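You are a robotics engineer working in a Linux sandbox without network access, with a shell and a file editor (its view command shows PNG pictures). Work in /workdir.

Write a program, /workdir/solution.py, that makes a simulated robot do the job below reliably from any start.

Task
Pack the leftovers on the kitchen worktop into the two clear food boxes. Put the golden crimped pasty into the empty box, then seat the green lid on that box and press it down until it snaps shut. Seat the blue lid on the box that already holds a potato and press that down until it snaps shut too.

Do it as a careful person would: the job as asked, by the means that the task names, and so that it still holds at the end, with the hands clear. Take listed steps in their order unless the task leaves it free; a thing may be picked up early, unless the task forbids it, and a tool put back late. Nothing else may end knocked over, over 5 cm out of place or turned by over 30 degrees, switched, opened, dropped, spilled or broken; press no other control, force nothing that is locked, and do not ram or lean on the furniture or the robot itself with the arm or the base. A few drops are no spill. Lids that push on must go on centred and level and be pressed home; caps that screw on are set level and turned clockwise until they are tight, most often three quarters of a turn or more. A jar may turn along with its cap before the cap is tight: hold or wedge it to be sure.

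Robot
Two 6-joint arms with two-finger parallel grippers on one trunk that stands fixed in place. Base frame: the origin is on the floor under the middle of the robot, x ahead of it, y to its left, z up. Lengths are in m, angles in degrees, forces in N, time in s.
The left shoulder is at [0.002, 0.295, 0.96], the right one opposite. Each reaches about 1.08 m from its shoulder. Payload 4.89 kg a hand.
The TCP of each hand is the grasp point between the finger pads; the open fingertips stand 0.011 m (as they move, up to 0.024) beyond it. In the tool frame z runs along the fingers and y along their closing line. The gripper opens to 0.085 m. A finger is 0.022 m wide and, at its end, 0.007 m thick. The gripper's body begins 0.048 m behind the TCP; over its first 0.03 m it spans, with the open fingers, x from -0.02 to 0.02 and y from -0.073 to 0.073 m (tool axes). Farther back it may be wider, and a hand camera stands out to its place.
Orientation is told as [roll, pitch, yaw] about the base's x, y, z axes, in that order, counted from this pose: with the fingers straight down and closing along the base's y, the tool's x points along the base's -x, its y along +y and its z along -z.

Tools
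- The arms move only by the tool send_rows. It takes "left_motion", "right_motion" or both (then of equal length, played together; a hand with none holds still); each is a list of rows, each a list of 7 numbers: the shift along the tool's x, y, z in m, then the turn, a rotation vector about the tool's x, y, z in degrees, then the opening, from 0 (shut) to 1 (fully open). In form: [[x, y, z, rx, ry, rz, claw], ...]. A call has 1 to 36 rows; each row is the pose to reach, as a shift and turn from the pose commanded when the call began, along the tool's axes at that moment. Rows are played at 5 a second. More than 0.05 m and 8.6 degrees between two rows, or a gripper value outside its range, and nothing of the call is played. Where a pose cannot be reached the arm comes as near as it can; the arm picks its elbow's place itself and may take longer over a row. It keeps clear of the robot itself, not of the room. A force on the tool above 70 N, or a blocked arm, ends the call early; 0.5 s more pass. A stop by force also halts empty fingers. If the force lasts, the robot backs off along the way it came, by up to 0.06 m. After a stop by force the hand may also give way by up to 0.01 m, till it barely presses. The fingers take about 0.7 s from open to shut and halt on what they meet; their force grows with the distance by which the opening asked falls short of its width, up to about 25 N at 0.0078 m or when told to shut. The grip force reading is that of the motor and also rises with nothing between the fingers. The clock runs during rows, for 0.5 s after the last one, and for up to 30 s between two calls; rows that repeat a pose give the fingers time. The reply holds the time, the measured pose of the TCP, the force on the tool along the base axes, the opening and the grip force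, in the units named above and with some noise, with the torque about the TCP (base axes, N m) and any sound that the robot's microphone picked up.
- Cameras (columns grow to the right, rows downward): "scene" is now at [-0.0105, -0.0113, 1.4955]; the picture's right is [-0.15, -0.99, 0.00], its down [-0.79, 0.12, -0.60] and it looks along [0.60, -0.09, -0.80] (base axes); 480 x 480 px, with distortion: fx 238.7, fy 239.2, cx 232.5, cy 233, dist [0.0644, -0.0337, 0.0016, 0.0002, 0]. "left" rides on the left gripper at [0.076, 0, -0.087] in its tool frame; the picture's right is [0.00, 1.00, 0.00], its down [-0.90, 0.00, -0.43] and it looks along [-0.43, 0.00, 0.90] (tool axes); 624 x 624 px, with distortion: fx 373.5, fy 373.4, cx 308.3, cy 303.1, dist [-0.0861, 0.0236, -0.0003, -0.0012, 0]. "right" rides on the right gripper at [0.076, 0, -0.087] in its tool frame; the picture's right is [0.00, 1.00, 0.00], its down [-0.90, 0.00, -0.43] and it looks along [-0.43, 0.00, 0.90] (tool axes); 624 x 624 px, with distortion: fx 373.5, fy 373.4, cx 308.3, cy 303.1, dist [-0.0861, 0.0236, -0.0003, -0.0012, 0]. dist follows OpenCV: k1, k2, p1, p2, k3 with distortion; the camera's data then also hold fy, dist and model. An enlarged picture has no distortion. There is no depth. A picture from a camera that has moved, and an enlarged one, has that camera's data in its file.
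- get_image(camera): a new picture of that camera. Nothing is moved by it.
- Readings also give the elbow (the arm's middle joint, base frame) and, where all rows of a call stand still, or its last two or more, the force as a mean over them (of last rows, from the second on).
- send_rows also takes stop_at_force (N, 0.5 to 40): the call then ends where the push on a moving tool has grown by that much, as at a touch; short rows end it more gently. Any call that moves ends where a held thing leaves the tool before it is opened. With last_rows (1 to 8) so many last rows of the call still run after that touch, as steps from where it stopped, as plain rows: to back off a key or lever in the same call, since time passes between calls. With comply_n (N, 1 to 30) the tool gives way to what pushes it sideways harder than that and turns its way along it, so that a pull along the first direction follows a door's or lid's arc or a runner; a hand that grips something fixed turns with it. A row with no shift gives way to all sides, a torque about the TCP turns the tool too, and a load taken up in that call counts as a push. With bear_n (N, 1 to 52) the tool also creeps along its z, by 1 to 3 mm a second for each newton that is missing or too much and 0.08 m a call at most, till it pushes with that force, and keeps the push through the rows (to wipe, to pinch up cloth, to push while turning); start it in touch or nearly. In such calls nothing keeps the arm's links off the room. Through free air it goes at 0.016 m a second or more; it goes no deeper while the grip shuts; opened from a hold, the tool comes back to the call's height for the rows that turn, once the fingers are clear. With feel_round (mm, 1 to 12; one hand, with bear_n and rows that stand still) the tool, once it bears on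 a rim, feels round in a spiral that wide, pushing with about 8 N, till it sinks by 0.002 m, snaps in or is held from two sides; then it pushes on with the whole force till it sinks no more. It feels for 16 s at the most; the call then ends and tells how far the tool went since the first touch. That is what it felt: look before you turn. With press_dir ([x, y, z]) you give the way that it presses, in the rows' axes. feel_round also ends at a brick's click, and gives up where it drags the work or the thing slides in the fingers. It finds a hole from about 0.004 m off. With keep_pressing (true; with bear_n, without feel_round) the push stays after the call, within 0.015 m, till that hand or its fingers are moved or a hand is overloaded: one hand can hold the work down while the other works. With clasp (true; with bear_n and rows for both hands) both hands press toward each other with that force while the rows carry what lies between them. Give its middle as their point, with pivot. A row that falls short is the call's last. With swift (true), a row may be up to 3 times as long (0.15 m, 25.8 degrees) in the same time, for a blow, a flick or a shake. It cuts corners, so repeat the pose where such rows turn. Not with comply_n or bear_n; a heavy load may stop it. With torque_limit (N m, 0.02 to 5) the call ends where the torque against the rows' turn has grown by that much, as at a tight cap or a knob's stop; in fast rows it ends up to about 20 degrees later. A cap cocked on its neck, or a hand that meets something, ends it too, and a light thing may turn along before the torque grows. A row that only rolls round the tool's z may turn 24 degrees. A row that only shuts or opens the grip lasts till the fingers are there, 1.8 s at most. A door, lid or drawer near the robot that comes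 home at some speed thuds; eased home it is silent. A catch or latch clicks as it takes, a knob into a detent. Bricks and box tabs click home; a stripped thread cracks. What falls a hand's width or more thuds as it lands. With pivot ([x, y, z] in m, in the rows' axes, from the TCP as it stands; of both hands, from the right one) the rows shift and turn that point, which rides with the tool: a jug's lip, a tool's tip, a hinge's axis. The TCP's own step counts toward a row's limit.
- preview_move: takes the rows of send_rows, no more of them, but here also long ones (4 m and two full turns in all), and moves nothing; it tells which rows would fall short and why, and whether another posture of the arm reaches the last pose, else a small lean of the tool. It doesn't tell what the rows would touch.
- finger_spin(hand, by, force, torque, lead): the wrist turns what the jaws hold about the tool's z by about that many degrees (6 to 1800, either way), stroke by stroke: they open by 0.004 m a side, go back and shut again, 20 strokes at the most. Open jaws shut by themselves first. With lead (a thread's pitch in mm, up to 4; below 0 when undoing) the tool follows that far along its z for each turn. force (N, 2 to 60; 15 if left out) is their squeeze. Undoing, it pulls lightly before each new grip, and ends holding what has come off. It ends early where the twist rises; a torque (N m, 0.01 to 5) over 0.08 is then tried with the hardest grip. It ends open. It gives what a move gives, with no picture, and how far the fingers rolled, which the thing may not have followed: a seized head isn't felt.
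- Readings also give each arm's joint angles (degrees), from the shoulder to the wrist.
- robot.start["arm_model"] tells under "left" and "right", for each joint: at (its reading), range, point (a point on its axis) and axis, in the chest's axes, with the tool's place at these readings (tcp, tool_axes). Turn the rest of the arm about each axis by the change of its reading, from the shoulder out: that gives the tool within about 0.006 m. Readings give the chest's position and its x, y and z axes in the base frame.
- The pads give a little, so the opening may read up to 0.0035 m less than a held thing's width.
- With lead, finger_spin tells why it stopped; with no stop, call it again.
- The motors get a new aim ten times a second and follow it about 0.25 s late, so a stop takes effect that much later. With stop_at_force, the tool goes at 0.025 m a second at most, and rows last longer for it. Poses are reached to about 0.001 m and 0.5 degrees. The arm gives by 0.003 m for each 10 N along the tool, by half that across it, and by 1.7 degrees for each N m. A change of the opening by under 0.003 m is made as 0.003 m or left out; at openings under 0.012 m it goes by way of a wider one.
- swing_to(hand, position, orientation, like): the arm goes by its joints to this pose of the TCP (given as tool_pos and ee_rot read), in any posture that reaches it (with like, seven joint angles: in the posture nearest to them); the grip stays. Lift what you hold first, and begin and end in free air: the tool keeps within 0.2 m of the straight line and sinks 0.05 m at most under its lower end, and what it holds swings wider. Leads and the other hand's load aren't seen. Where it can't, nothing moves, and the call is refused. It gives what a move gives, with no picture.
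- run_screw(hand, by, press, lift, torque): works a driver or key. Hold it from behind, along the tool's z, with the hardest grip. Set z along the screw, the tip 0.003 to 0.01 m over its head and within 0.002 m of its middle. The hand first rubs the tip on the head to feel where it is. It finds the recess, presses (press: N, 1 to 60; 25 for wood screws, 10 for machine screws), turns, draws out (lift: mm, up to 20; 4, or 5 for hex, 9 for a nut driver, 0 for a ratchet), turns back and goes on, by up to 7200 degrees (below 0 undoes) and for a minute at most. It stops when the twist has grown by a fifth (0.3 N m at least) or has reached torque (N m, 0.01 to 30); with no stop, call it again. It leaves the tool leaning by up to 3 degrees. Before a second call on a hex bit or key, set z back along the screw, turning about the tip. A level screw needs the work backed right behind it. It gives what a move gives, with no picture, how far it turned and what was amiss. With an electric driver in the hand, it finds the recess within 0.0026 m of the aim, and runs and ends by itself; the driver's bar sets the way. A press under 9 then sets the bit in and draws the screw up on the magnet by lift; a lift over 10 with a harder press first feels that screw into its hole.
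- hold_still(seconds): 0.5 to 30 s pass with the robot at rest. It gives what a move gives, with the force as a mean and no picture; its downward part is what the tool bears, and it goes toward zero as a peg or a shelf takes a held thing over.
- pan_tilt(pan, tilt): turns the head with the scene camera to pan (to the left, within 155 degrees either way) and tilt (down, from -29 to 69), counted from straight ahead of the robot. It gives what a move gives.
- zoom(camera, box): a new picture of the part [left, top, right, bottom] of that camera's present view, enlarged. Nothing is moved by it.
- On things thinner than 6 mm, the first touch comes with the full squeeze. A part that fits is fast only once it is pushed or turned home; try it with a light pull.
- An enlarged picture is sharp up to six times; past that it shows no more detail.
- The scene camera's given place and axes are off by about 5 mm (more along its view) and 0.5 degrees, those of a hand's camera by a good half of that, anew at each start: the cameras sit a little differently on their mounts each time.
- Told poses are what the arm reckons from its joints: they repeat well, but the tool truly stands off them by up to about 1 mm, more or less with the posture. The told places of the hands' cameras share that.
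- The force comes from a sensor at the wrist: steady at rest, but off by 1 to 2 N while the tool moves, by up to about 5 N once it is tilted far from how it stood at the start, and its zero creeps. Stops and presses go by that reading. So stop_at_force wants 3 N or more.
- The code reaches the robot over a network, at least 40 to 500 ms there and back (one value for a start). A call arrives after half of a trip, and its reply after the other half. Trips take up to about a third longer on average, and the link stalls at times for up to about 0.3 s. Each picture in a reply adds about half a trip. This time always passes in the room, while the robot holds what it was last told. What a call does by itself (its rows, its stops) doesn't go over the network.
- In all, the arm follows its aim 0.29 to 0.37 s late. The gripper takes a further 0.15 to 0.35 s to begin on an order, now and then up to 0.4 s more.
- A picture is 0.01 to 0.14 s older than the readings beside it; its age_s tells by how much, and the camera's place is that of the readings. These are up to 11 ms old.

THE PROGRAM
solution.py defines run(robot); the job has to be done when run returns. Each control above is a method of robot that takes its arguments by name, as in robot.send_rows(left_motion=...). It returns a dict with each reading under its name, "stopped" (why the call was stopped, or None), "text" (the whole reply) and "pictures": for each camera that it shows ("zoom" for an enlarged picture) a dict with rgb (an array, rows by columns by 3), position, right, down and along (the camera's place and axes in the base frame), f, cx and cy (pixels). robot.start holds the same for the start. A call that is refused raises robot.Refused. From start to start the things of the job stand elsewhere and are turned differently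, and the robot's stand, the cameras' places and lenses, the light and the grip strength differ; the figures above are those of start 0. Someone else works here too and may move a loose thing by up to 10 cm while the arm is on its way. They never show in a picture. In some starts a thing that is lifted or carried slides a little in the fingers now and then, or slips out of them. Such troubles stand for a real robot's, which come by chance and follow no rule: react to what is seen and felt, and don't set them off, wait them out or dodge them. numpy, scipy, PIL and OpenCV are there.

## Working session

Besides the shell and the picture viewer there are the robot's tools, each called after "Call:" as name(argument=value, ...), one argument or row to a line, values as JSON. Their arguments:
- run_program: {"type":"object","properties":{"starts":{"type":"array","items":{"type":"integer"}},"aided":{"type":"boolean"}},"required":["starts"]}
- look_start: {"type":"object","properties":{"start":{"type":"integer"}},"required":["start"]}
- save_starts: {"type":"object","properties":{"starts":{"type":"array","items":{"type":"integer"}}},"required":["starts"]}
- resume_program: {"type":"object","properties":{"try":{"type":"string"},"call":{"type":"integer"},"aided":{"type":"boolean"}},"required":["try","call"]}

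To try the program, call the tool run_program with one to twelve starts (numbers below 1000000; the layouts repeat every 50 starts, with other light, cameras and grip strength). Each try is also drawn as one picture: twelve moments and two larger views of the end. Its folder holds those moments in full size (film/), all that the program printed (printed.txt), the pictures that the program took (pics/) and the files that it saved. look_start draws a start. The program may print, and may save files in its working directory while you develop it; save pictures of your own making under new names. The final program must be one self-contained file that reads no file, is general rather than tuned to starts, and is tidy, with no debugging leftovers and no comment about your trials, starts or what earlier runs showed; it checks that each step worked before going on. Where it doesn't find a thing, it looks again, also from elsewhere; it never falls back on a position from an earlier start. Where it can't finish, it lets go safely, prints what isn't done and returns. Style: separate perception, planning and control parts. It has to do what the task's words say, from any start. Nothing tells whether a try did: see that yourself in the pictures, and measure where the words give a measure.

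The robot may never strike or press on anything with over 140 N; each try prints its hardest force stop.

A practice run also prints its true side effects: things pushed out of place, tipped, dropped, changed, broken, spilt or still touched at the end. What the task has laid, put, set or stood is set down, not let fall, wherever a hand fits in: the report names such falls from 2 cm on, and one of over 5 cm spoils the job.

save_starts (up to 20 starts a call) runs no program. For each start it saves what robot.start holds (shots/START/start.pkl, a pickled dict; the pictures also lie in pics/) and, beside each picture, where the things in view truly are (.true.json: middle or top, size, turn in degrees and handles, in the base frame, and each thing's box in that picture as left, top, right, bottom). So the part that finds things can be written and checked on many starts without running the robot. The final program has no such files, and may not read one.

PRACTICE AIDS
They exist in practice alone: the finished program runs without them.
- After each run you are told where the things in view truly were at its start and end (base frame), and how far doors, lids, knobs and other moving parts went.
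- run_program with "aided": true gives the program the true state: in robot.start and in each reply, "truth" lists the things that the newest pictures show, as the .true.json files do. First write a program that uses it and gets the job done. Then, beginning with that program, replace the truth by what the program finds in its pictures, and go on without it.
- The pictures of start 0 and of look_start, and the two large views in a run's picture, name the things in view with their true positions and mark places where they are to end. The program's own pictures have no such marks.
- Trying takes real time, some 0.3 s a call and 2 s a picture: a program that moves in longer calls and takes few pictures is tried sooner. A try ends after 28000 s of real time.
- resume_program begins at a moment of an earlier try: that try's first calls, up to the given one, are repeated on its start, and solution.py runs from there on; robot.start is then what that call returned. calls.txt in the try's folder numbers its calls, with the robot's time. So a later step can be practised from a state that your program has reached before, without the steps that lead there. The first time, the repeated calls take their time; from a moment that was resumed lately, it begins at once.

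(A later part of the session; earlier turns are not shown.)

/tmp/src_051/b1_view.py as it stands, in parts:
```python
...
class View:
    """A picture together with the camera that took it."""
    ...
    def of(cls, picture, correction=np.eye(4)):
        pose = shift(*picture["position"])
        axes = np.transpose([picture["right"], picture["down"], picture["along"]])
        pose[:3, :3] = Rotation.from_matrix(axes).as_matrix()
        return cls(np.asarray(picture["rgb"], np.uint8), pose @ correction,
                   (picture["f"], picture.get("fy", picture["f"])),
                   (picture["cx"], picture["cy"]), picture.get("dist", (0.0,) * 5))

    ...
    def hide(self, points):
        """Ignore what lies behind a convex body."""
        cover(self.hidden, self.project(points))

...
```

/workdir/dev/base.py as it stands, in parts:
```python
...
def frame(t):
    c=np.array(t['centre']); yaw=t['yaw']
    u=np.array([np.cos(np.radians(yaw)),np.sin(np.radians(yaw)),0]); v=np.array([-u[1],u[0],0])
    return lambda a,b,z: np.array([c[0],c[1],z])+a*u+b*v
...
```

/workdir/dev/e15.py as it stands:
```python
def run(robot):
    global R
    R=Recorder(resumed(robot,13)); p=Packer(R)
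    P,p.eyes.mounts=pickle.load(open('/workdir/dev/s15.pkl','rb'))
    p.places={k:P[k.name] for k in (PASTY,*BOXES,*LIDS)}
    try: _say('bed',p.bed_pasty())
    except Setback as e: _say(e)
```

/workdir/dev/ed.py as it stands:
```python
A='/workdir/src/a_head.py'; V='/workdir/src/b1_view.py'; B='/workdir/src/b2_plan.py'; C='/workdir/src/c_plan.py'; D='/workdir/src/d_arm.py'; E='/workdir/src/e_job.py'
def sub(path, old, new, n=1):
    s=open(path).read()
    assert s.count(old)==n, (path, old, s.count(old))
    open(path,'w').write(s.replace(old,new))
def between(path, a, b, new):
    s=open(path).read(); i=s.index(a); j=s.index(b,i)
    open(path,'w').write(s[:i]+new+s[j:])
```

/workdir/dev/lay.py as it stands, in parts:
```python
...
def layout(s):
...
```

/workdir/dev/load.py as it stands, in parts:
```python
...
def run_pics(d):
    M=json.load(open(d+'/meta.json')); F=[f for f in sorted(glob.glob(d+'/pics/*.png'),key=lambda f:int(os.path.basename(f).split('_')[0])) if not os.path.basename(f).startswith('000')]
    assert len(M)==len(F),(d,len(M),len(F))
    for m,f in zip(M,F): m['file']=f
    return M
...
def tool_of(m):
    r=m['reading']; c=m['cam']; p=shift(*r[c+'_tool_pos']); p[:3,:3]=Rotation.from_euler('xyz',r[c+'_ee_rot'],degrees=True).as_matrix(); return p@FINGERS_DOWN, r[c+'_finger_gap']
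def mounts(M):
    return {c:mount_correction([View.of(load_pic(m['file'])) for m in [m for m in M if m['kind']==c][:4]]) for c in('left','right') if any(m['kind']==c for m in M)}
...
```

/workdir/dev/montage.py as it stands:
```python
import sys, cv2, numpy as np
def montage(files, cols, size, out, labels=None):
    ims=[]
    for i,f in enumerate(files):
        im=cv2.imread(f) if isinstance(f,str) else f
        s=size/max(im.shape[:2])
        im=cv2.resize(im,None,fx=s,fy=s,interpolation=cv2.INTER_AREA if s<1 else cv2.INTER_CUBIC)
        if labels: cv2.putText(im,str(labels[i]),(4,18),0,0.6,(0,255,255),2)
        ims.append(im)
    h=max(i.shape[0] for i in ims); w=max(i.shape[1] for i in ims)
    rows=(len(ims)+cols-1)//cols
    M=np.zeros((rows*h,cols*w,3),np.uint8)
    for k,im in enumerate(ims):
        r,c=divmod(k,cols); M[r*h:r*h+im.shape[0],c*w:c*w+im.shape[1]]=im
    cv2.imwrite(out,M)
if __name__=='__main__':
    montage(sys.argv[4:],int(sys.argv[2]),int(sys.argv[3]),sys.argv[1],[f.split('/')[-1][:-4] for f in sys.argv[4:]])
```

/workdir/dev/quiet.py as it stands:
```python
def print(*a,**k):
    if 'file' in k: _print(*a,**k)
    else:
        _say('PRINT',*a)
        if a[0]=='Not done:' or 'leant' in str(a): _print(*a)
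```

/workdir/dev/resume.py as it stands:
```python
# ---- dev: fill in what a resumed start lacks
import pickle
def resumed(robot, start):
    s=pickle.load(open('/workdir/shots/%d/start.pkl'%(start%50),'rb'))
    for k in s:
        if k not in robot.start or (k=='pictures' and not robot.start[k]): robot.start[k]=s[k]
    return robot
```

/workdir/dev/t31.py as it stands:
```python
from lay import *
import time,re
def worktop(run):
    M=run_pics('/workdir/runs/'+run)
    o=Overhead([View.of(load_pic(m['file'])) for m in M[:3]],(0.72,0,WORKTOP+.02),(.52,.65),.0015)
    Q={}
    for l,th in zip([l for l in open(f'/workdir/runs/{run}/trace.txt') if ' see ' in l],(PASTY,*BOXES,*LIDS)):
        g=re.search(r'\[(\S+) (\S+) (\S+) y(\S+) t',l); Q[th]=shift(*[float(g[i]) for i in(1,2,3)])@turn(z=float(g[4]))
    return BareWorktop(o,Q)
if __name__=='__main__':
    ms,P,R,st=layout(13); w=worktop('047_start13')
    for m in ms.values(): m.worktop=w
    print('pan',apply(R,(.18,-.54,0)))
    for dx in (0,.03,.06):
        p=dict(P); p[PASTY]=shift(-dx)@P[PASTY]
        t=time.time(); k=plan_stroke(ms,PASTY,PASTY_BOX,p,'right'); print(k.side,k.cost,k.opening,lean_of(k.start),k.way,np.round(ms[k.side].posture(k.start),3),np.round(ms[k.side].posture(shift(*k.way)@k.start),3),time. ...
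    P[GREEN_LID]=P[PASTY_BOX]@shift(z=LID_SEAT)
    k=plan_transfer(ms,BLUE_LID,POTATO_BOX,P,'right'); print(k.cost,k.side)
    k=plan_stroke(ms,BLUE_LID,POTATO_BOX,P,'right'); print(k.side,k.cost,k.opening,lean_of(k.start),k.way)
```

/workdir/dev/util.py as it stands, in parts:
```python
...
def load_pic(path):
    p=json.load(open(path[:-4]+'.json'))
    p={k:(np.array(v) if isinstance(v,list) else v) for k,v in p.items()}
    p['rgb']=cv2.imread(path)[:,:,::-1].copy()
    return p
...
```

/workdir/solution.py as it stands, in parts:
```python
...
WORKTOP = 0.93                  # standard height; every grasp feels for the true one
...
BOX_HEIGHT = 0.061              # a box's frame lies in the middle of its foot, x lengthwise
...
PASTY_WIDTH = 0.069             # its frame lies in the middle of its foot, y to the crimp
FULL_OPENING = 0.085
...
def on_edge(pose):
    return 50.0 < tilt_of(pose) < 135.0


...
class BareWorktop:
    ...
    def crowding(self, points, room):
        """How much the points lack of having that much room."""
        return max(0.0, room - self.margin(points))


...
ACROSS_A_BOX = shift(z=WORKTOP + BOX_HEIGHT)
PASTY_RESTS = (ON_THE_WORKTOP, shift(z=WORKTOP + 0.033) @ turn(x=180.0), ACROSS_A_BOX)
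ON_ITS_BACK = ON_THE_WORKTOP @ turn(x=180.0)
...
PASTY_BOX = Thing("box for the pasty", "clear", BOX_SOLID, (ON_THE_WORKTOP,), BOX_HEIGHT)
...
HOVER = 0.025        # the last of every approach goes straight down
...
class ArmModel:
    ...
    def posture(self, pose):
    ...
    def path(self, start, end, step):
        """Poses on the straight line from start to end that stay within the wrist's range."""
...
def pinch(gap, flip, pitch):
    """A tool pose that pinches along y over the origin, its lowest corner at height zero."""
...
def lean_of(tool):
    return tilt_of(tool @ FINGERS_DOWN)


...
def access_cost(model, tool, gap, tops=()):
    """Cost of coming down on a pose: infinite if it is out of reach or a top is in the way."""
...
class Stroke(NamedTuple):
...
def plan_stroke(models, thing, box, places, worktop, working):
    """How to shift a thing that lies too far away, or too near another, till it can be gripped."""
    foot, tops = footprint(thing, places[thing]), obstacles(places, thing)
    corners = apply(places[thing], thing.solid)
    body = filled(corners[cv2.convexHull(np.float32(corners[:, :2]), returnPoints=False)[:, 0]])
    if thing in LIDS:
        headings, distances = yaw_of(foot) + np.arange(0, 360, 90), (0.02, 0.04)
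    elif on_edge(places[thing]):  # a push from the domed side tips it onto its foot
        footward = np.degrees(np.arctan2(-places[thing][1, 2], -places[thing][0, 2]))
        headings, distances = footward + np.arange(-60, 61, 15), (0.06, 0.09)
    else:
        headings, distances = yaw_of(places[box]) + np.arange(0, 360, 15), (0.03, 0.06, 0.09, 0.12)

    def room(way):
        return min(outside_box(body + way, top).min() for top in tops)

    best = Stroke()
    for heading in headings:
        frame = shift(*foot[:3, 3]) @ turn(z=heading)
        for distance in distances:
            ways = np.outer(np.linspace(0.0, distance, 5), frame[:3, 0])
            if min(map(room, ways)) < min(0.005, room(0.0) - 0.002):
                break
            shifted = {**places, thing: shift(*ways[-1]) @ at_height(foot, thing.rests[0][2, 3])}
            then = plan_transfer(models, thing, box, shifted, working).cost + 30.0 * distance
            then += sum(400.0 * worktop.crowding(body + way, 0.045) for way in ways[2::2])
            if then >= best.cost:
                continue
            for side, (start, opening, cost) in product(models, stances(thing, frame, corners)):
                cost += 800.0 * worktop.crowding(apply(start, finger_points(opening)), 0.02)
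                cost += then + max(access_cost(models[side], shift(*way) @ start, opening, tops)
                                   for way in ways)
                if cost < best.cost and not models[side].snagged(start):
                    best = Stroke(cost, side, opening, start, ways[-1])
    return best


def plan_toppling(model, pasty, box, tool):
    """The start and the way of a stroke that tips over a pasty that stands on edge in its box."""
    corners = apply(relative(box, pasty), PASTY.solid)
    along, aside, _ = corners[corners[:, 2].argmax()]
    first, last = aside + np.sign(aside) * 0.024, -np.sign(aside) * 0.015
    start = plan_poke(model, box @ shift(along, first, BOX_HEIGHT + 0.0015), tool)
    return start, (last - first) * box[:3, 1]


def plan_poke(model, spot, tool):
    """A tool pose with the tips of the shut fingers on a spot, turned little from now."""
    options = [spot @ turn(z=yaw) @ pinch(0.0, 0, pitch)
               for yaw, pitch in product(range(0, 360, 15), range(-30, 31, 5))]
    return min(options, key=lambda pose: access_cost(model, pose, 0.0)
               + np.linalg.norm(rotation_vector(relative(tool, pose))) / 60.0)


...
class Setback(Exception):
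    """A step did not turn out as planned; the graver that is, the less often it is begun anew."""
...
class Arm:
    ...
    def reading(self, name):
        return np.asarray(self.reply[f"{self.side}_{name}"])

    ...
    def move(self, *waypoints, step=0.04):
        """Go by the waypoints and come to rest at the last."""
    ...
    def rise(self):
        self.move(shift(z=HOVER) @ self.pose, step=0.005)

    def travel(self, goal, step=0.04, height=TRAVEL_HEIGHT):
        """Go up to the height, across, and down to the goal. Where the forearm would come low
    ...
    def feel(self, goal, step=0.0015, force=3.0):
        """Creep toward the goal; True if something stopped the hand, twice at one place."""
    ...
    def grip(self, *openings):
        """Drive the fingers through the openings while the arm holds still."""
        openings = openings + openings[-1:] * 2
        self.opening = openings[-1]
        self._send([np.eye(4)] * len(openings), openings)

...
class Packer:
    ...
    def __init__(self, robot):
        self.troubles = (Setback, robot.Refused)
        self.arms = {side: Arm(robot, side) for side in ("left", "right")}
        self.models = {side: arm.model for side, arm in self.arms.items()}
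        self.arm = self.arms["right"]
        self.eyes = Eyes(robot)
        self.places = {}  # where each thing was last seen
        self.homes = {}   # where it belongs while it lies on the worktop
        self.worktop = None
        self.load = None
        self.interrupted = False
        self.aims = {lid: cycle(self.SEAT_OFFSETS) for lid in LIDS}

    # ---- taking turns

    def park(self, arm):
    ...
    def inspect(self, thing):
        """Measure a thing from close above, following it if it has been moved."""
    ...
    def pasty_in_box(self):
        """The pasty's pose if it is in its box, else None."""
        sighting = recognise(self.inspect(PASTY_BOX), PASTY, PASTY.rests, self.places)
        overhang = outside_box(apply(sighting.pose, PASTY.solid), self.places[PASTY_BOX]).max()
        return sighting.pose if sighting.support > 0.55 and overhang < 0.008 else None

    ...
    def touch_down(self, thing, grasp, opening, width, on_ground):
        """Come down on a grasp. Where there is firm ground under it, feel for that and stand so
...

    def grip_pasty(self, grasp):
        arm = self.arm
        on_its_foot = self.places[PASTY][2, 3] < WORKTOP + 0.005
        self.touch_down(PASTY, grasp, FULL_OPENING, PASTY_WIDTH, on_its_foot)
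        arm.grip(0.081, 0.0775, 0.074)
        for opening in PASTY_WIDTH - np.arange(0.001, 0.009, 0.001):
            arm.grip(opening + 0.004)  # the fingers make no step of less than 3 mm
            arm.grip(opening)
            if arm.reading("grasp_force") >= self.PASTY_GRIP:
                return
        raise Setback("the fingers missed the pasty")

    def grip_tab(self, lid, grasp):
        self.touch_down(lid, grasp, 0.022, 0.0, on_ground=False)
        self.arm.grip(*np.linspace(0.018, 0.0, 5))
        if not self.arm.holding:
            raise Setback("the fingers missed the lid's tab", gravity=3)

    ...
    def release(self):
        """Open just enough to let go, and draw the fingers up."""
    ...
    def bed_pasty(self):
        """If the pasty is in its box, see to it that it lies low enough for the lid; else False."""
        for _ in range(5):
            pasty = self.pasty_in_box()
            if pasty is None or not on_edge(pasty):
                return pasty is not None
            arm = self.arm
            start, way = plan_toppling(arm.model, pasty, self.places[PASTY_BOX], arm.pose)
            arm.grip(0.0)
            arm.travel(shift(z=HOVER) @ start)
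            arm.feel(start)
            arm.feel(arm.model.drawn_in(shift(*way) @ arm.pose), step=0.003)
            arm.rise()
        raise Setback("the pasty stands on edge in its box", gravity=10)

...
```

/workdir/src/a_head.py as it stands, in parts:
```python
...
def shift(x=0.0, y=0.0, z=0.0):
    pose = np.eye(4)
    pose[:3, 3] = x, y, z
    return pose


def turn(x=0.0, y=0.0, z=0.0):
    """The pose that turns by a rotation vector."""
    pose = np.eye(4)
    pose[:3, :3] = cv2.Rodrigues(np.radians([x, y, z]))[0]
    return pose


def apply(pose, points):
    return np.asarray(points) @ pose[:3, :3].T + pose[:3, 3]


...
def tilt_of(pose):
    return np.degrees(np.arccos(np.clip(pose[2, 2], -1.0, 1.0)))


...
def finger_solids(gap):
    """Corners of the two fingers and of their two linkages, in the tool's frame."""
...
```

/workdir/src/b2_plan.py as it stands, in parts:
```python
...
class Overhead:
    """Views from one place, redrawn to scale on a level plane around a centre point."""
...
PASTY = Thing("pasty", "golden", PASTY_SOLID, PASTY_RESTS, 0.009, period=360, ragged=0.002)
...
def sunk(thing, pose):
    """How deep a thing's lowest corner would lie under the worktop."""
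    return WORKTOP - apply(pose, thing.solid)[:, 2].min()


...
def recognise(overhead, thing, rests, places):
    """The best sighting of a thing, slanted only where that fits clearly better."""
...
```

```bash
cd /workdir/dev && cat > t35.py <<'EOF'
from load import *
import time
ON_EDGE=turn(x=110.0); ON_EDGE=shift(z=sunk(PASTY,ON_EDGE))@ON_EDGE
mt=pickle.load(open('s15.pkl','rb'))[1]
for d in ['056_start13','055_start13','035_start8','035_start9','036_start9','037_start8','038_start6','053_start2','053_start4','053_start6']:
    M=run_pics('/workdir/runs/'+d)
    m0=mt if '13' in d else (mounts(M) if sum(m['kind'] in('left','right') for m in M)>8 and d[:3] not in('036','037') else {})
    calls=[int(l.split(']')[0][1:]) for l in open('/workdir/runs/'+d+'/trace.txt') if 'see pasty' in l]
    for m in [m for m in M if m['call'] in calls and m['kind'] in('left','right')][:7]:
        t=[t for t in m['truth'] if t['name']=='pasty']
        if not t: continue
        t=t[0]; v=View.of(load_pic(m['file']),m0.get(m['cam'],np.eye(4))); tool,gap=tool_of(m)
        for b in apply(tool,finger_solids(gap)): v.hide(b)
        o=Overhead([v],(*t['centre'][:2],.99),.18,.0005)
        out=[]
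        for rests in(PASTY.rests,PASTY.rests+(ON_EDGE,)):
            t0=time.time(); s=recognise(o,PASTY,rests,{}); c=apply(s.pose,(0,0,.0175))
            out.append('%.2f/%.2f t%3.0f d%s %.1fs'%(s.support,s.visible,tilt_of(s.pose),np.round((c-t['centre'])*1e3),time.time()-t0))
        print(d,m['call'],'t',t.get('tilt'),*out,sep=' | ')
EOF
python3 t35.py
```

```text
056_start13 | 2 | t | 118 | 0.91/1.00 t116 d[2. 0. 4.] 3.0s | 0.91/1.00 t117 d[2. 0. 4.] 3.8s
056_start13 | 10 | t | 118 | 0.91/1.00 t117 d[2. 0. 4.] 3.1s | 0.89/1.00 t117 d[2. 0. 3.] 3.8s
056_start13 | 18 | t | 118 | 0.92/1.00 t117 d[2. 1. 4.] 3.2s | 0.92/1.00 t117 d[2. 1. 4.] 3.8s
056_start13 | 33 | t | 108 | 0.45/0.66 t  0 d[ 81. 202. -16.] 3.0s | 0.89/1.00 t110 d[  1.   2. -13.] 3.2s
055_start13 | 21 | t | 0 | 0.86/1.00 t  0 d[-2.  2.  1.] 2.5s | 0.86/1.00 t  0 d[-2.  2.  1.] 3.5s
055_start13 | 23 | t | 0 | 0.97/1.00 t  0 d[-1. -1.  1.] 3.2s | 0.97/1.00 t  0 d[-1. -1.  1.] 4.3s
055_start13 | 37 | t | 0 | 0.97/1.00 t  0 d[0. 0. 0.] 2.3s | 0.97/1.00 t  0 d[0. 0. 0.] 3.1s
055_start13 | 60 | t | 118 | 0.91/1.00 t117 d[2. 0. 3.] 2.9s | 0.91/1.00 t116 d[ 2. -0.  4.] 3.7s
035_start8 | 27 | t | 0 | 0.98/1.00 t  0 d[-0.  2.  1.] 2.3s | 0.98/1.00 t  0 d[-0.  2.  1.] 3.1s
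035_start8 | 46 | t | 51 | 0.94/1.00 t 61 d[-3.  3.  5.] 2.9s | 0.94/1.00 t 61 d[-3.  3.  5.] 3.7s
035_start8 | 51 | t | 51 | 0.94/1.00 t 62 d[-6.  1.  5.] 3.1s | 0.96/1.00 t110 d[-9. -2.  4.] 4.0s
035_start8 | 56 | t | 51 | 0.84/1.00 t 59 d[-7. -1.  3.] 3.4s | 0.96/1.00 t109 d[-9. -2.  5.] 4.0s
035_start8 | 61 | t | 51 | 0.97/1.00 t109 d[-9. -2.  5.] 3.1s | 0.97/1.00 t109 d[-9. -2.  5.] 3.8s
035_start8 | 66 | t | 51 | 0.97/1.00 t109 d[-9. -2.  5.] 3.2s | 0.97/1.00 t109 d[-9. -2.  5.] 4.1s
035_start8 | 71 | t | 51 | 0.97/1.00 t109 d[-9. -2.  5.] 3.0s | 0.97/1.00 t109 d[-9. -2.  5.] 3.8s
035_start9 | 19 | t | 0 | 0.98/1.00 t  0 d[-0. -1.  1.] 2.5s | 0.98/1.00 t  0 d[-0. -1.  1.] 3.3s
035_start9 | 40 | t | 60 | 0.95/1.00 t 71 d[-5.  1.  4.] 3.1s | 0.93/1.00 t 87 d[-16.  10.  33.] 3.9s
035_start9 | 45 | t | 60 | 0.90/1.00 t 67 d[-5.  1.  3.] 3.0s | 0.96/1.00 t 96 d[-12.   5.  17.] 4.1s
035_start9 | 50 | t | 60 | 0.93/1.00 t 66 d[-5.  1.  3.] 3.2s | 0.96/1.00 t 95 d[-12.   5.  17.] 4.1s
035_start9 | 55 | t | 60 | 0.91/1.00 t 67 d[-5.  1.  3.] 3.1s | 0.96/1.00 t 96 d[-12.   5.  17.] 4.5s
035_start9 | 60 | t | 60 | 0.93/1.00 t 66 d[-5.  0.  3.] 3.1s | 0.95/1.00 t 95 d[-12.   5.  17.] 4.5s
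035_start9 | 65 | t | 60 | 0.93/1.00 t 66 d[-5.  0.  3.] 3.2s | 0.91/1.00 t 80 d[-15.   5.  20.] 4.5s
036_start9 | 25 | t | 60 | 0.89/1.00 t 67 d[-4. -4.  3.] 3.1s | 0.90/1.00 t107 d[-8. -3. 12.] 4.0s
036_start9 | 33 | t | 60 | 0.92/1.00 t 67 d[-5. -4.  3.] 3.0s | 0.97/1.00 t 96 d[-13.   1.  19.] 3.6sTraceback (most recent call last):
  File "/workdir/dev/t35.py", line 14, in <module>
    o=Overhead([v],(*t['centre'][:2],.99),.18,.0005)
  File "/workdir/src/b2_plan.py", line 20, in __init__
    self.rgb = self.balanced(self.rgb)
               ~~~~~~~~~~~~~^^^^^^^^^^
  File "/workdir/src/b2_plan.py", line 32, in balanced
    speckled = (busy >= np.percentile(busy[self.seen], 70)) & ~np.isnan(contrast[..., 0])
                        ~~~~~~~~~~~~~^^^^^^^^^^^^^^^^^^^^^
    return _quantile_unchecked(
        a, q, axis, out, overwrite_input, method, keepdims, weights)
    return _ureduce(a,
                    func=_quantile_ureduce_func,
    ...<5 lines>...
                    overwrite_input=overwrite_input,
                    method=method)
    r = func(a, **kwargs)
    result = _quantile(arr,
                       quantiles=q,
    ...<2 lines>...
                       out=out,
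                       weights=wgt)
    slices_having_nans = np.isnan(arr[-1, ...])
                                  ~~~^^^^^^^^^
IndexError: index -1 is out of bounds for axis 0 with size 0
```

```bash
cd /workdir && grep -E "STROKE|see pasty|PRINT|DONE" runs/055_start130/trace.txt | head -40; echo; grep -E "STROKE|see pasty|PRINT|DONE" runs/055_start180/trace.txt | head -40; echo;  grep -E "STROKE|see pasty|PRINT|DONE" runs/055_start63/trace.txt | head -40; cat dev/t34.py dev/lay.py
```

```text
[6] see pasty 0.87/1.00 [0.9603 0.1720 0.9300 y-126.1 t0.0] TRUE [0.953, 0.174, 0.947] y-125.0 t0 [0.93, 0.965]
[17] see pasty 0.30/0.48 [0.8071 -0.2028 0.9630 y90.0 t180.0] TRUE [0.953, 0.174, 0.947] y-125.0 t0 [0.93, 0.965]
[19] see pasty 0.94/1.00 [0.9523 0.1733 0.9300 y-125.1 t0.0] TRUE [0.953, 0.174, 0.947] y-125.0 t0 [0.93, 0.965]
[19] STROKE left 18.499365153308762 0.04 [-0.04715686  0.11034596  0.        ]
[34] DONE shift_free left lean 30
[37] see pasty 0.92/1.00 [0.9113 0.2817 0.9300 y-143.8 t0.0] TRUE [0.911, 0.281, 0.947] y-143.0 t0 [0.93, 0.965]
[42] PRINT Setback: the fingers did not come down where they should
[44] DONE set_down left lean 0
[46] see pasty 0.29/0.48 [0.8208 -0.2071 0.9300 y-115.8 t0.0] TRUE [0.911, 0.281, 0.947] y-143.0 t0 [0.93, 0.965]
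[48] see pasty 0.91/1.00 [0.9114 0.2817 0.9300 y-143.6 t0.0] TRUE [0.911, 0.281, 0.947] y-143.0 t0 [0.93, 0.965]
[48] STROKE left 39.718634584283734 0.04 [-0.03346564 -0.0835467   0.        ]
[51] PRINT Setback: the pasty has been moved
[53] DONE set_down left lean 20
[56] see pasty 0.31/0.52 [0.8170 -0.2072 0.9300 y-121.4 t0.0] TRUE [0.911, 0.281, 0.947] y-143.0 t0 [0.93, 0.965]
[58] see pasty 0.94/1.00 [0.9114 0.2818 0.9300 y-143.4 t0.0] TRUE [0.911, 0.281, 0.947] y-143.0 t0 [0.93, 0.965]
[63] PRINT Setback: the fingers did not come down where they should
[65] DONE set_down left lean 0
[67] see pasty 0.27/0.55 [0.8191 -0.2045 0.9300 y-116.1 t0.0] TRUE [0.911, 0.281, 0.947] y-143.0 t0 [0.93, 0.965]
[69] see pasty 0.92/1.00 [0.9113 0.2817 0.9300 y-143.3 t0.0] TRUE [0.911, 0.281, 0.947] y-143.0 t0 [0.93, 0.965]
[69] STROKE left 39.67213127085133 0.04 [-0.03352869 -0.08352141  0.        ]
[72] PRINT Setback: the pasty has been moved
[74] DONE set_down left lean 20
[77] see pasty 0.40/0.86 [0.7751 -0.1683 0.9736 y172.3 t64.4] TRUE [0.911, 0.281, 0.947] y-143.0 t0 [0.93, 0.965]
[79] see pasty 0.92/1.00 [0.9104 0.2813 0.9300 y-143.4 t0.0] TRUE [0.911, 0.281, 0.947] y-143.0 t0 [0.93, 0.965]
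[84] PRINT Setback: the fingers did not come down where they should
[86] DONE set_down left lean 0
[88] see pasty 0.46/0.86 [0.7766 -0.1697 0.9730 y169.8 t61.8] TRUE [0.911, 0.281, 0.947] y-143.0 t0 [0.93, 0.965]
[90] see pasty 0.92/1.00 [0.9115 0.2821 0.9300 y-143.5 t0.0] TRUE [0.911, 0.281, 0.947] y-143.0 t0 [0.93, 0.965]
[90] STROKE left 39.954334099001414 0.04 [-0.03357573 -0.08350252  0.        ]
[93] PRINT Setback: the pasty has been moved
[95] DONE set_down left lean 20
[98] see pasty 0.28/0.47 [0.8055 -0.2072 0.9630 y0.0 t180.0] TRUE [0.911, 0.281, 0.947] y-143.0 t0 [0.93, 0.965]
[100] see pasty 0.92/1.00 [0.9112 0.2818 0.9300 y-143.7 t0.0] TRUE [0.911, 0.281, 0.947] y-143.0 t0 [0.93, 0.965]
[105] PRINT Setback: the fingers did not come down where they should
[107] DONE set_down left lean 0
[109] see pasty 0.31/0.52 [0.8206 -0.2070 0.9300 y-115.6 t0.0] TRUE [0.911, 0.281, 0.947] y-143.0 t0 [0.93, 0.965]
[111] see pasty 0.92/1.00 [0.9114 0.2818 0.9300 y-143.3 t0.0] TRUE [0.911, 0.281, 0.947] y-143.0 t0 [0.93, 0.965]
[111] STROKE left 39.83532853371235 0.04 [-0.03358737 -0.08349784  0.        ]
[114] PRINT Setback: the pasty has been moved
[116] DONE set_down left lean 20

[6] see pasty 0.89/1.00 [0.9751 0.1758 0.9300 y-126.6 t0.0] TRUE [0.953, 0.174, 0.947] y-125.0 t0 [0.93, 0.965]
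[19] see pasty 0.17/0.19 [0.9082 0.1133 0.9910 y-123.6 t0.0] TRUE [0.953, 0.174, 0.947] y-125.0 t0 [0.93, 0.965]
[21] see pasty 0.95/1.00 [0.9527 0.1738 0.9300 y-125.3 t0.0] TRUE [0.953, 0.174, 0.947] y-125.0 t0 [0.93, 0.965]
[21] STROKE left 18.173093408255568 0.04 [-0.0490443   0.10952012  0.        ]
[32] DONE shift_free left lean 30
[35] see pasty 0.93/1.00 [0.9100 0.2818 0.9300 y-141.2 t0.0] TRUE [0.91, 0.281, 0.947] y-141.0 t0 [0.93, 0.965]
[40] PRINT Setback: the fingers did not come down where they should
[42] DONE set_down left lean 0
[44] see pasty 0.19/0.36 [0.7935 -0.1877 0.9300 y-156.7 t0.0] TRUE [0.91, 0.281, 0.947] y-141.0 t0 [0.93, 0.965]
[46] see pasty 0.97/1.00 [0.9093 0.2817 0.9300 y-141.0 t0.0] TRUE [0.91, 0.281, 0.947] y-141.0 t0 [0.93, 0.965]
[46] STROKE left 37.12797975424605 0.04 [0.02961934 0.0047639  0.        ]
[55] DONE shift_free left lean 0
[58] see pasty 0.95/1.00 [0.9166 0.2866 0.9300 y-140.9 t0.0] TRUE [0.917, 0.287, 0.947] y-140.0 t0 [0.93, 0.965]
[63] PRINT Setback: the fingers did not come down where they should
[65] DONE set_down left lean 0
[67] see pasty 0.16/0.31 [0.7838 -0.1839 0.9630 y0.0 t180.0] TRUE [0.917, 0.287, 0.947] y-140.0 t0 [0.93, 0.965]
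[69] see pasty 0.83/1.00 [0.9171 0.2871 0.9300 y-140.7 t0.0] TRUE [0.917, 0.287, 0.947] y-140.0 t0 [0.93, 0.965]
[69] STROKE left 41.2886184752459 0.04 [-0.04278654 -0.11211294  0.        ]
[74] PRINT Setback: the fingers did not come down where they should
[76] DONE set_down left lean 10
[79] see pasty 0.15/0.34 [0.7932 -0.1878 0.9300 y-157.3 t0.0] TRUE [0.917, 0.287, 0.947] y-140.0 t0 [0.93, 0.965]
[81] see pasty 0.80/1.00 [0.9174 0.2872 0.9300 y-140.7 t0.0] TRUE [0.917, 0.287, 0.947] y-140.0 t0 [0.93, 0.965]
[81] STROKE left 41.25559574086539 0.04 [-0.04277023 -0.11211916  0.        ]
[86] PRINT Setback: the fingers did not come down where they should
[88] DONE set_down left lean 10
[91] see pasty 0.16/0.33 [0.7916 -0.1885 0.9300 y-157.3 t0.0] TRUE [0.917, 0.287, 0.947] y-140.0 t0 [0.93, 0.965]
[93] see pasty 0.79/1.00 [0.9174 0.2873 0.9300 y-140.6 t0.0] TRUE [0.917, 0.287, 0.947] y-140.0 t0 [0.93, 0.965]
[93] STROKE left 41.253425302442956 0.04 [-0.04278466 -0.11211366  0.        ]
[98] PRINT Setback: the fingers did not come down where they should
[100] DONE set_down left lean 10
[103] see pasty 0.18/0.30 [0.7840 -0.1844 0.9630 y90.0 t180.0] TRUE [0.917, 0.287, 0.947] y-140.0 t0 [0.93, 0.965]
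[105] see pasty 0.85/1.00 [0.9170 0.2869 0.9300 y-140.9 t0.0] TRUE [0.917, 0.287, 0.947] y-140.0 t0 [0.93, 0.965]
[105] STROKE left 41.26658042436534 0.04 [-0.04273056 -0.11213429  0.        ]
[110] PRINT Setback: the fingers did not come down where they should
[112] DONE set_down left lean 10
[115] see pasty 0.13/0.25 [0.7721 -0.1890 0.9630 y180.0 t180.0] TRUE [0.917, 0.287, 0.947] y-140.0 t0 [0.93, 0.965]
[117] see pasty 0.81/1.00 [0.9168 0.2870 0.9300 y-140.9 t0.0] TRUE [0.917, 0.287, 0.947] y-140.0 t0 [0.93, 0.965]
[117] STROKE left 41.241856117477035 0.04 [-0.04272769 -0.11213538  0.        ]
[122] PRINT Setback: the fingers did not come down where they should
[124] DONE set_down left lean 10

[6] see pasty 0.75/1.00 [1.0424 -0.2757 0.9300 y-101.3 t0.0] TRUE [1.017, -0.273, 0.947] y-102.0 t0 [0.93, 0.965]
[10] see pasty 0.56/1.00 [0.9031 0.2834 0.9300 y-169.9 t0.0] TRUE [1.017, -0.273, 0.947] y-102.0 t0 [0.93, 0.965]
[14] see pasty 0.84/1.00 [1.0235 -0.2718 0.9300 y-100.7 t0.0] TRUE [1.017, -0.273, 0.947] y-102.0 t0 [0.93, 0.965]
[25] see pasty 0.36/0.81 [0.9467 0.1105 0.9300 y79.5 t0.0] TRUE [1.017, -0.273, 0.947] y-102.0 t0 [0.93, 0.965]
[27] see pasty 0.92/1.00 [1.0112 -0.2739 0.9350 y-106.4 t9.6] TRUE [1.017, -0.273, 0.947] y-102.0 t0 [0.93, 0.965]
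[27] STROKE right 48.9533688944588 0.0 [-0.08936202  0.08009013  0.        ]
[37] DONE shift_free right lean 28
[40] see pasty 0.52/0.52 [1.0365 -0.2026 0.9300 y-122.2 t0.0] TRUE [1.037, -0.204, 0.947] y-122.0 t0 [0.93, 0.965]
[42] see pasty 0.88/1.00 [1.0354 -0.2050 0.9300 y-122.2 t0.0] TRUE [1.037, -0.204, 0.947] y-122.0 t0 [0.93, 0.965]
[42] STROKE right 99.68568608773558 0.0 [-0.04468101  0.04004507  0.        ]
[46] PRINT   [46] the right forearm leant on something, up to 54 N 
[46] PRINT   [46] STOP stopped in row 18 (right hand): the arm was blocked (forearm on something outside); the co
[46] PRINT Setback: the arm brushed against something
[47] PRINT   [47] the right forearm leant on something, up to 16 N 
[48] DONE set_down right lean 36
[51] see pasty 0.36/1.00 [0.7521 0.0595 0.9300 y48.2 t0.0] TRUE [1.037, -0.204, 0.947] y-122.0 t0 [0.93, 0.965]
[53] see pasty 0.84/1.00 [1.0355 -0.2051 0.9300 y-122.2 t0.0] TRUE [1.037, -0.204, 0.947] y-122.0 t0 [0.93, 0.965]
[53] STROKE right 109.66331915418522 0.0 [-0.0535008   0.02715998  0.        ]
[64] PRINT   [64] the right forearm leant on something, up to 75 N 
[64] PRINT   [64] STOP stopped in row 16 (right hand): the arm was blocked (forearm on something outside); the co
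[64] PRINT Setback: the arm brushed against something
[65] PRINT   [65] the right forearm leant on something, up to 30 N 
[66] PRINT   [66] the right forearm leant on something, up to 14 N 
[66] PRINT Setback: the arm brushed against something
[68] DONE set_down right lean 45
[71] see pasty 0.34/0.95 [0.7255 0.0292 0.9300 y48.3 t0.0] TRUE [1.037, -0.204, 0.947] y-122.0 t0 [0.93, 0.965]
[73] see pasty 0.89/1.00 [1.0351 -0.2050 0.9300 y-122.2 t0.0] TRUE [1.037, -0.204, 0.947] y-122.0 t0 [0.93, 0.965]
[73] STROKE  inf 0.0 None
[73] PRINT Setback: the pasty can neither be gripped nor shifted
[74] DONE set_down right lean 30
[76] see pasty 0.34/0.94 [0.7718 0.0110 0.9910 y48.1 t0.0] TRUE [1.037, -0.204, 0.947] y-122.0 t0 [0.93, 0.965]
[78] see pasty 0.90/1.00 [1.0354 -0.2047 0.9300 y-122.3 t0.0] TRUE [1.037, -0.204, 0.947] y-122.0 t0 [0.93, 0.965]
[78] STROKE  inf 0.0 None
[78] PRINT Setback: the pasty can neither be gripped nor shifted
[79] DONE set_down right lean 30
[81] see pasty 0.36/1.00 [0.7270 0.0317 0.9300 y48.2 t0.0] TRUE [1.037, -0.204, 0.947] y-122.0 t0 [0.93, 0.965]
[83] see pasty 0.85/1.00 [1.0351 -0.2046 0.9300 y-122.2 t0.0] TRUE [1.037, -0.204, 0.947] y-122.0 t0 [0.93, 0.965]
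[83] STROKE  inf 0.0 None
[83] PRINT Setback: the pasty can neither be gripped nor shifted
[84] DONE set_down right lean 30
from t31 import *
ims=[]
def show(w,ms,P,th,box,name):
    t=time.time(); k=plan_stroke(ms,th,box,P,w,'left'); print(name,k.side,'%.0f'%k.cost,k.opening,'lean %.0f'%lean_of(k.start),k.way,'%.1fs'%(time.time()-t))
    o=w.overhead; im=np.clip(o.rgb*170,0,255).astype(np.uint8); im[w.distances<0]//=np.array([1,2,2],np.uint8); im=im.copy()
    for pts,c in ((apply(P[th],th.solid),(0,255,0)),(apply(P[th],th.solid)+k.way,(0,255,255)),(apply(k.start,finger_solids(k.opening)[:2].reshape(-1,3)),(255,255,0))):
        for u,v in (pts[:,:2]-o.corner)/o.scale: cv2.circle(im,(int(u),int(v)),1,c,-1)
    u,v=((P[th][:2,3]-o.corner)/o.scale).astype(int); im=np.pad(im,((160,160),(160,160),(0,0))); ims.append(im[v:v+320,u:u+320])
for run,s in (('054_start130',30),('053_start80',30),('054_start13',13),('053_start69',19)):
    ms,P,R,st=layout(s); w=worktop(run)
    for m in ms.values(): m.worktop=w
    show(w,ms,P,PASTY,PASTY_BOX,run)
    if run.endswith('130'):
        P[PASTY]=shift(.911,.282,WORKTOP)@turn(z=-143); show(w,ms,P,PASTY,PASTY_BOX,'stuck')
        print(w.margin(apply(plan_transfer(ms,PASTY,PASTY_BOX,P,'left').grasp,finger_points(.085))))
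    if s==13:
        P[GREEN_LID]=P[PASTY_BOX]@shift(z=LID_SEAT); show(w,ms,P,BLUE_LID,POTATO_BOX,'blue')
grid(ims,3,'/tmp/m.png')
from load import *
from util import truth,room
def layout(s):
    T=truth(s); st=pickle.load(open(f'/workdir/shots/{s}/start.pkl','rb'))
    ms={k:ArmModel(st['arm_model'][k],st['chest position']) for k in('left','right')}
    pa=[true_pose(t) for t in T if t['name']=='pasty']; bs=[true_pose(t) for t in T if t['name']=='food box']; ls=[true_pose(t) for t in T if t['name']=='lid']
    P={}
    if pa: P[PASTY]=at_height(pa[0],WORKTOP)
    if len(bs)==2:
        P[PASTY_BOX],P[POTATO_BOX]=bs; R=bs[1]@turn(z=90)
        P[GREEN_LID]=R@shift(-.011,-.34,LID_HEIGHT)@turn(z=90); P[BLUE_LID]=R@shift(.01,.17,LID_HEIGHT)@turn(z=90)
        for l in ls:
            k=GREEN_LID if relative(R,l)[1,3]<0 else BLUE_LID; P[k]=at_height(l,WORKTOP+LID_HEIGHT)
    else: R=None
    return ms,P,R,st
if __name__=='__main__':
  for s in range(35):
    ms,P,R,st=layout(s); o='%2d '%s; w='right'
    for k,b in ((PASTY,PASTY_BOX),(GREEN_LID,PASTY_BOX),(BLUE_LID,POTATO_BOX)):
        t=plan_transfer(ms,k,b,P,w)
        if np.isinf(t.cost):
            k=plan_stroke(ms,k,b,P,w); o+='| STROKE %s %.0f o%.2f l%.0f %s'%(k.side,k.cost,k.opening,lean_of(k.start),k.way); continue
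        w=t.side; c,seat=best_seat(ms[w],k,t.hold,b,P)
        o+='| %s %2.0f l%2.0f/%2.0f'%(t.side[0],t.cost,lean_of(t.hold),abs(1e3*apply(t.hold,(0,0,.025))[0]))
    if o.count('l 0/ 0')<3: print(o)
```

```bash
cd /workdir/dev && cat > /tmp/e.py <<'EOF'
from ed import *
between(C,'def plan_toppling','def plan_poke','''def plan_tipping(model, box):
    """The tool poses that pinch the top of a pasty on edge in its box, and that lay it over."""
    middle, options = box @ shift(z=BOX_HEIGHT - 0.025), []
    for flip, pitch, roll in product((0, 180), range(-30, 31, 6), (-55, 55)):
        hold = shift(z=0.02) @ pinch(0.02, flip, pitch)
        poses = middle @ hold, middle @ shift(z=0.032) @ turn(x=roll) @ hold
        options.append((max(access_cost(model, pose, 0.02) for pose in poses) + abs(pitch), poses))
    return min(options, key=lambda option: option[0])[1]


''')
sub(C,'''    elif on_edge(places[thing]):  # a push from the domed side tips it onto its foot
        footward = np.degrees(np.arctan2(-places[thing][1, 2], -places[thing][0, 2]))
        headings, distances = footward + np.arange(-60, 61, 15), (0.06, 0.09)
''','')
sub(C,'''            then += sum(400.0 * worktop.crowding(body + way, 0.045) for way in ways[2::2])
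''','''            then += sum(400.0 * worktop.crowding(body + way, 0.045) for way in ways[2::2])
            then += 10.0 * frame[:3, 0] @ places[thing][:3, 2]  # what is aslant should tip back
''')
sub(C,'''                    best = Stroke(cost, side, opening, start, ways[-1])
''','''                    length = distance if opening else min(distance, 0.045)
                    best = Stroke(cost, side, opening, start, length * frame[:3, 0])
''')
sub(C,'''    """How to shift a thing that lies too far away, or too near another, till it can be gripped."""''',
'''    """How to shift a thing that lies too far away, or too near another, till it can be gripped.
    It may stray before shut fingers, so those take it only a part of the way at a time."""''')
sub(B,'''PASTY_RESTS = (''','''ON_EDGE_IN_A_BOX = shift(z=WORKTOP + 0.04) @ turn(x=110.0)
PASTY_RESTS = (''')
sub(E,'''        sighting = recognise(self.inspect(PASTY_BOX), PASTY, PASTY.rests, self.places)
''','''        rests = (*PASTY.rests, ON_EDGE_IN_A_BOX)
        sighting = recognise(self.inspect(PASTY_BOX), PASTY, rests, self.places)
''')
between(E,'    def grip_pasty','    def grip_tab','''    def squeeze(self, widest, narrowest):
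        """Close the fingers on the pasty bit by bit, till they just hold it."""
        for opening in np.arange(widest, narrowest, -0.001):
            self.arm.grip(opening + 0.004)  # the fingers make no step of less than 3 mm
            self.arm.grip(opening)
            if self.arm.reading("grasp_force") >= self.PASTY_GRIP:
                return
        raise Setback("the fingers missed the pasty")

    def grip_pasty(self, grasp):
        on_its_foot = self.places[PASTY][2, 3] < WORKTOP + 0.005
        self.touch_down(PASTY, grasp, FULL_OPENING, PASTY_WIDTH, on_its_foot)
        self.arm.grip(0.081, 0.0775, 0.074)
        self.squeeze(PASTY_WIDTH - 0.001, PASTY_WIDTH - 0.0085)

''')
between(E,'''            arm = self.arm
            start, way = plan_toppling''','''        raise Setback("the pasty stands on edge''','''            arm = self.arm
            grasp, tipped = plan_tipping(arm.model, self.places[PASTY_BOX])
            arm.opening = 0.068
            arm.travel(shift(z=HOVER) @ grasp)
            arm.feel(grasp)
            arm.grip(*np.linspace(0.064, 0.036, 8))
            self.squeeze(0.028, 0.004)
            arm.rise()
            arm.move(tipped, step=0.004)
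            self.release()
''')
EOF
python3 -c "import sys; sys.path.insert(0,'.'); exec(open('/tmp/e.py').read())" && cd .. && dev/build.sh dev/rec.py dev/trace.py dev/quiet.py dev/resume.py dev/e15.py && python3 -m py_compile solution.py && cd dev && python3 -c "
from lay import *
ms,P,R,st=layout(13)
g,t=plan_tipping(ms['right'],P[PASTY_BOX]); print(g,t,ms['right'].posture(g),ms['right'].posture(t),lean_of(g),lean_of(t),sep='\n')
"
```

```text
[[-0.67 -0.74  0.07  0.87]
 [-0.74  0.67  0.08 -0.08]
 [-0.1   0.   -0.99  1.01]
 [ 0.    0.    0.    1.  ]]
[[-0.6  -0.43  0.68  0.85]
 [-0.8   0.38 -0.47 -0.06]
 [-0.06 -0.82 -0.57  1.02]
 [ 0.    0.    0.    1.  ]]
Posture(heading=np.float64(12.809746663539627), spare=np.float64(0.01104138198897231), height=np.float64(1.2439878582229202), twist=np.float64(35.04215929140393))
Posture(heading=np.float64(27.543534954161682), spare=np.float64(0.10695407996713913), height=np.float64(1.10666699147198), twist=np.float64(38.52182601561682))
6.000000000000026
55.21948191507601
```

```bash
cd /workdir && sed -i 's/middle @ shift(z=0.032) @ turn(x=roll)/middle @ shift(z=0.036) @ turn(x=roll)/' src/c_plan.py && dev/build.sh dev/rec.py dev/trace.py dev/quiet.py dev/resume.py dev/e15.py
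```

```text
(no output)
```

Call:
resume_program(
  try="055_start13",
  call=59,
  aided=true,
)

```text
start 13: the program ran to its end; ended at 234 s after 42 calls; force stops 0; side effects: pasty broken; picture: runs/057_start13/film.png
truly, at the start (base frame, m): pasty middle [1.017, -0.273, 0.947], turned -102.0 degrees; food box middle [0.874, -0.082, 0.96], turned -132.0 degrees; food box middle [0.943, 0.098, 0.96], turned -132.0 degrees; cooker front left knob middle [0.263, -0.543, 0.857], turned to 180.0 degrees (shut 180.0, open 0.0); cooker back left knob middle [0.194, -0.62, 0.857], turned to 180.0 degrees (shut 180.0, open 0.0)
truly, at the end (base frame, m): pasty middle [0.86, -0.068, 0.959], turned -136.0 degrees; food box middle [0.871, -0.082, 0.96], turned -134.0 degrees; food box middle [0.943, 0.098, 0.96], turned -132.0 degrees; lid middle [0.708, -0.148, 0.948], turned -132.0 degrees; baking potato middle [0.943, 0.098, 0.959], turned -132.0 degrees; top north units drawer middle [1.06, -0.012, 0.805], slid to 0.0 (shut 0.0, open 0.475); lid middle [1.064, 0.218, 0.948], turned -132.0 degrees; saucepan lid middle [0.722, -0.427, 1.045], turned 168.0 degrees; saucepan middle [0.64, -0.41, 0.979], turned 168.0 degrees; second north units drawer middle [1.06, -0.012, 0.655], slid to 0.0 (shut 0.0, open 0.475); baking potato middle [1.231, 0.135, 0.954], turned -132.0 degrees
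truly, parts that move: cooker front left knob turns from 180 (shut) to 0 (open) degrees: 180 at the start, 180 to 180 on the way, 180 at the end; cooker back left knob turns from 180 (shut) to 0 (open) degrees: 180 at the start, 180 to 180 on the way, 180 at the end; top north units drawer slides from 0 (shut) to 475 (open) mm: 0 at the start, 0 to 0 on the way, 0 at the end; second north units drawer slides from 0 (shut) to 475 (open) mm: 0 at the start, 0 to 0 on the way, 0 at the end
```

```bash
cd /workdir && cat runs/057_start13/trace.txt; ls runs/057_start13/pics; sed -n '/\[5[0-9]\]/p;/\[4[0-9]\]/p' runs/055_start13/trace.txt
```

```text
[2] see box for the pasty 0.95/1.00 [0.8713 -0.0819 0.9300 y45.7 t0.0] TRUE [0.871, -0.082, 0.96] y-134.0 t0 [0.93, 0.991]
[2] see pasty 0.89/1.00 [0.8755 -0.0786 0.9748 y-98.7 t117.1] TRUE [0.859, -0.074, 0.963] y-114.0 t118 [0.923, 1.002]
[4] feel False [-0.3 -0.1  0.9] z 1.0127 gap 0.0681 g 0.1 F [ 0.  -0.1  0.7]
[5] grip 0.0360 z 1.0122 gap 0.0355 g 0.1 F [-0.2  0.2  1. ]
[6] grip 0.0320 z 1.0125 gap 0.0318 g 0.6 F [0.  0.6 1.1]
[7] grip 0.0280 z 1.0127 gap 0.0281 g 0.1 F [0.  0.3 0.7]
[8] grip 0.0310 z 1.0126 gap 0.0307 g 0.1 F [0.1 0.  0.7]
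[9] grip 0.0270 z 1.0128 gap 0.0274 g 0.3 F [0.1 0.4 0.8]
[10] grip 0.0300 z 1.0128 gap 0.0300 g 0.0 F [0.5 0.1 0.2]
[11] grip 0.0260 z 1.0129 gap 0.0263 g 1.1 F [-0.5  1.1  1.9]
[12] grip 0.0290 z 1.0126 gap 0.0292 g 0.1 F [-0.2  0.   0.1]
[13] grip 0.0250 z 1.0129 gap 0.0255 g 0.5 F [-0.3  0.4  0.9]
[14] grip 0.0280 z 1.0128 gap 0.0285 g 0.0 F [-0.2  0.1 -0.1]
[15] grip 0.0240 z 1.0131 gap 0.0244 g 0.0 F [-0.1  0.5  0.8]
[16] grip 0.0270 z 1.0117 gap 0.0278 g 0.0 F [-0.1 -0.1  0.4]
[17] grip 0.0230 z 1.0119 gap 0.0237 g 0.6 F [-0.1  0.1  0.7]
[18] grip 0.0260 z 1.0119 gap 0.0266 g 0.0 F [ 0.1 -0.3  0. ]
[19] grip 0.0220 z 1.0121 gap 0.0215 g 0.2 F [-0.1  0.3  0.9]
[20] grip 0.0250 z 1.0121 gap 0.0248 g 0.0 F [0.1 0.  0.1]
[21] grip 0.0210 z 1.0124 gap 0.0207 g 0.5 F [-0.1  0.4  0.7]
[22] grip 0.0240 z 1.0124 gap 0.0241 g 0.0 F [0.  0.  0.1]
[23] grip 0.0200 z 1.0127 gap 0.0200 g 0.5 F [-0.1  0.1  0.9]
[24] grip 0.0230 z 1.0126 gap 0.0233 g 0.0 F [ 0.1 -0.1  0.1]
[25] grip 0.0190 z 1.0128 gap 0.0192 g 0.4 F [0.1 0.1 0.7]
[26] grip 0.0220 z 1.0118 gap 0.0218 g 0.1 F [0.2 0.2 0.4]
[27] grip 0.0180 z 1.0118 gap 0.0181 g 0.0 F [0.  0.1 0.6]
[28] grip 0.0210 z 1.0119 gap 0.0211 g 0.1 F [0.  0.1 0.5]
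[29] grip 0.0170 z 1.0121 gap 0.0170 g 0.4 F [-0.2  0.1  0.7]
[30] grip 0.0200 z 1.0120 gap 0.0204 g 0.0 F [-0.1  0.   0.2]
[31] PRINT   [31] STOP stopped in row 3 (right hand): the held thing left the tool; the commanded pose is now the
[31] grip 0.0160 z 1.0121 gap 0.0233 g 1.9 F [-0.4  0.2  1.4]
[32] grip 0.0190 z 1.0121 gap 0.0189 g 0.2 F [-0.1 -0.3  0.3]
[33] grip 0.0150 z 1.0122 gap 0.0152 g 1.1 F [-0.1 -0.1  0.6]
[34] grip 0.0180 z 1.0122 gap 0.0185 g 0.2 F [-0.2  0.1  0.3]
[35] PRINT   [35] STOP stopped in row 3 (right hand): the held thing left the tool; the commanded pose is now the
[35] grip 0.0140 z 1.0135 gap 0.0141 g 0.1 F [-0.2  0.2  0.8]
[36] grip 0.0170 z 1.0133 gap 0.0170 g 0.1 F [0.  0.1 0.7]
[37] PRINT   [37] STOP stopped in row 3 (right hand): the held thing left the tool; the commanded pose is now the
[37] grip 0.0130 z 1.0139 gap 0.0133 g 0.1 F [0.3 0.3 0. ]
[38] grip 0.0160 z 1.0138 gap 0.0163 g 0.2 F [0.1 0.4 0.4]
[39] grip 0.0120 z 1.0140 gap 0.0118 g 0.0 F [0.3 0.2 0.1]
[40] grip 0.0150 z 1.0139 gap 0.0148 g 0.3 F [ 0.  -0.1  0.2]
[41] grip 0.0110 z 1.0140 gap 0.0129 g 5.6 F [0.2 0.  0.4]
[42] PRINT   [42] STOP stopped in row 3 (right hand): the held thing left the tool; the commanded pose is now the
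[42] stopped in row 3 (right hand): the held thing left the tool; the commanded pose is now the measured one
081_right.json
081_right.png
[40] check_unmoved pasty 0.92/1.00 (1.2 -0.2 0.0 mm; 0.0 -0.0 -0.1 deg) [0.9317 -0.1856 0.9300 y-101.1 t0.0] TRUE [0.932, -0.185, 0.947] y-101.0 t0 [0.93, 0.965]
[41] feel False [0.5 0.6 0.9] z 0.9705 gap 0.0847 g 0.1 F [ 0.2 -0.4  1.1]
[43] feel True [-0.  -0.3  6.9] z 0.9435 gap 0.0847 g 0.3 F [ 0.2 -0.5  1.7]
[46] settle [-0.4 -0.3  0.1] z 0.9493 gap 0.0847 g 0.1 F [0.5 0.  0.4]
[47] grip 0.0740 z 0.9490 gap 0.0747 g 0.0 F [0.3 0.1 0.4]
[48] grip 0.0720 z 0.9490 gap 0.0718 g 0.4 F [0.1 0.1 0.7]
[49] grip 0.0680 z 0.9492 gap 0.0710 g 0.0 F [ 0.2 -0.6  0.7]
[50] grip 0.0710 z 0.9491 gap 0.0707 g 0.1 F [ 0.  -0.6  0.8]
[51] grip 0.0670 z 0.9495 gap 0.0684 g 3.3 F [-0.7 -0.5  1.4]
[52] grip 0.0700 z 0.9495 gap 0.0710 g 0.0 F [ 0.  -0.5  0.7]
[53] grip 0.0660 z 0.9499 gap 0.0677 g 5.1 F [-0.5 -0.4  1.5]
[54] DONE pick_up right lean 18
[55] PRINT   [55] STOP stopped in row 9 (right hand): the held thing left the tool; the commanded pose is now the
[55] PRINT Setback: stopped in row 9 (right hand): the held thing left the tool; the commanded pose is now the measured one
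[56] grip 0.0689 z 1.0359 gap 0.0692 g 0.0 F [0.5 0.3 0.9]
[56] DONE set_down right lean 18
[59] grip 0.0850 z 1.0599 gap 0.0851 g 0.1 F [0.2 0.6 0.6]
```

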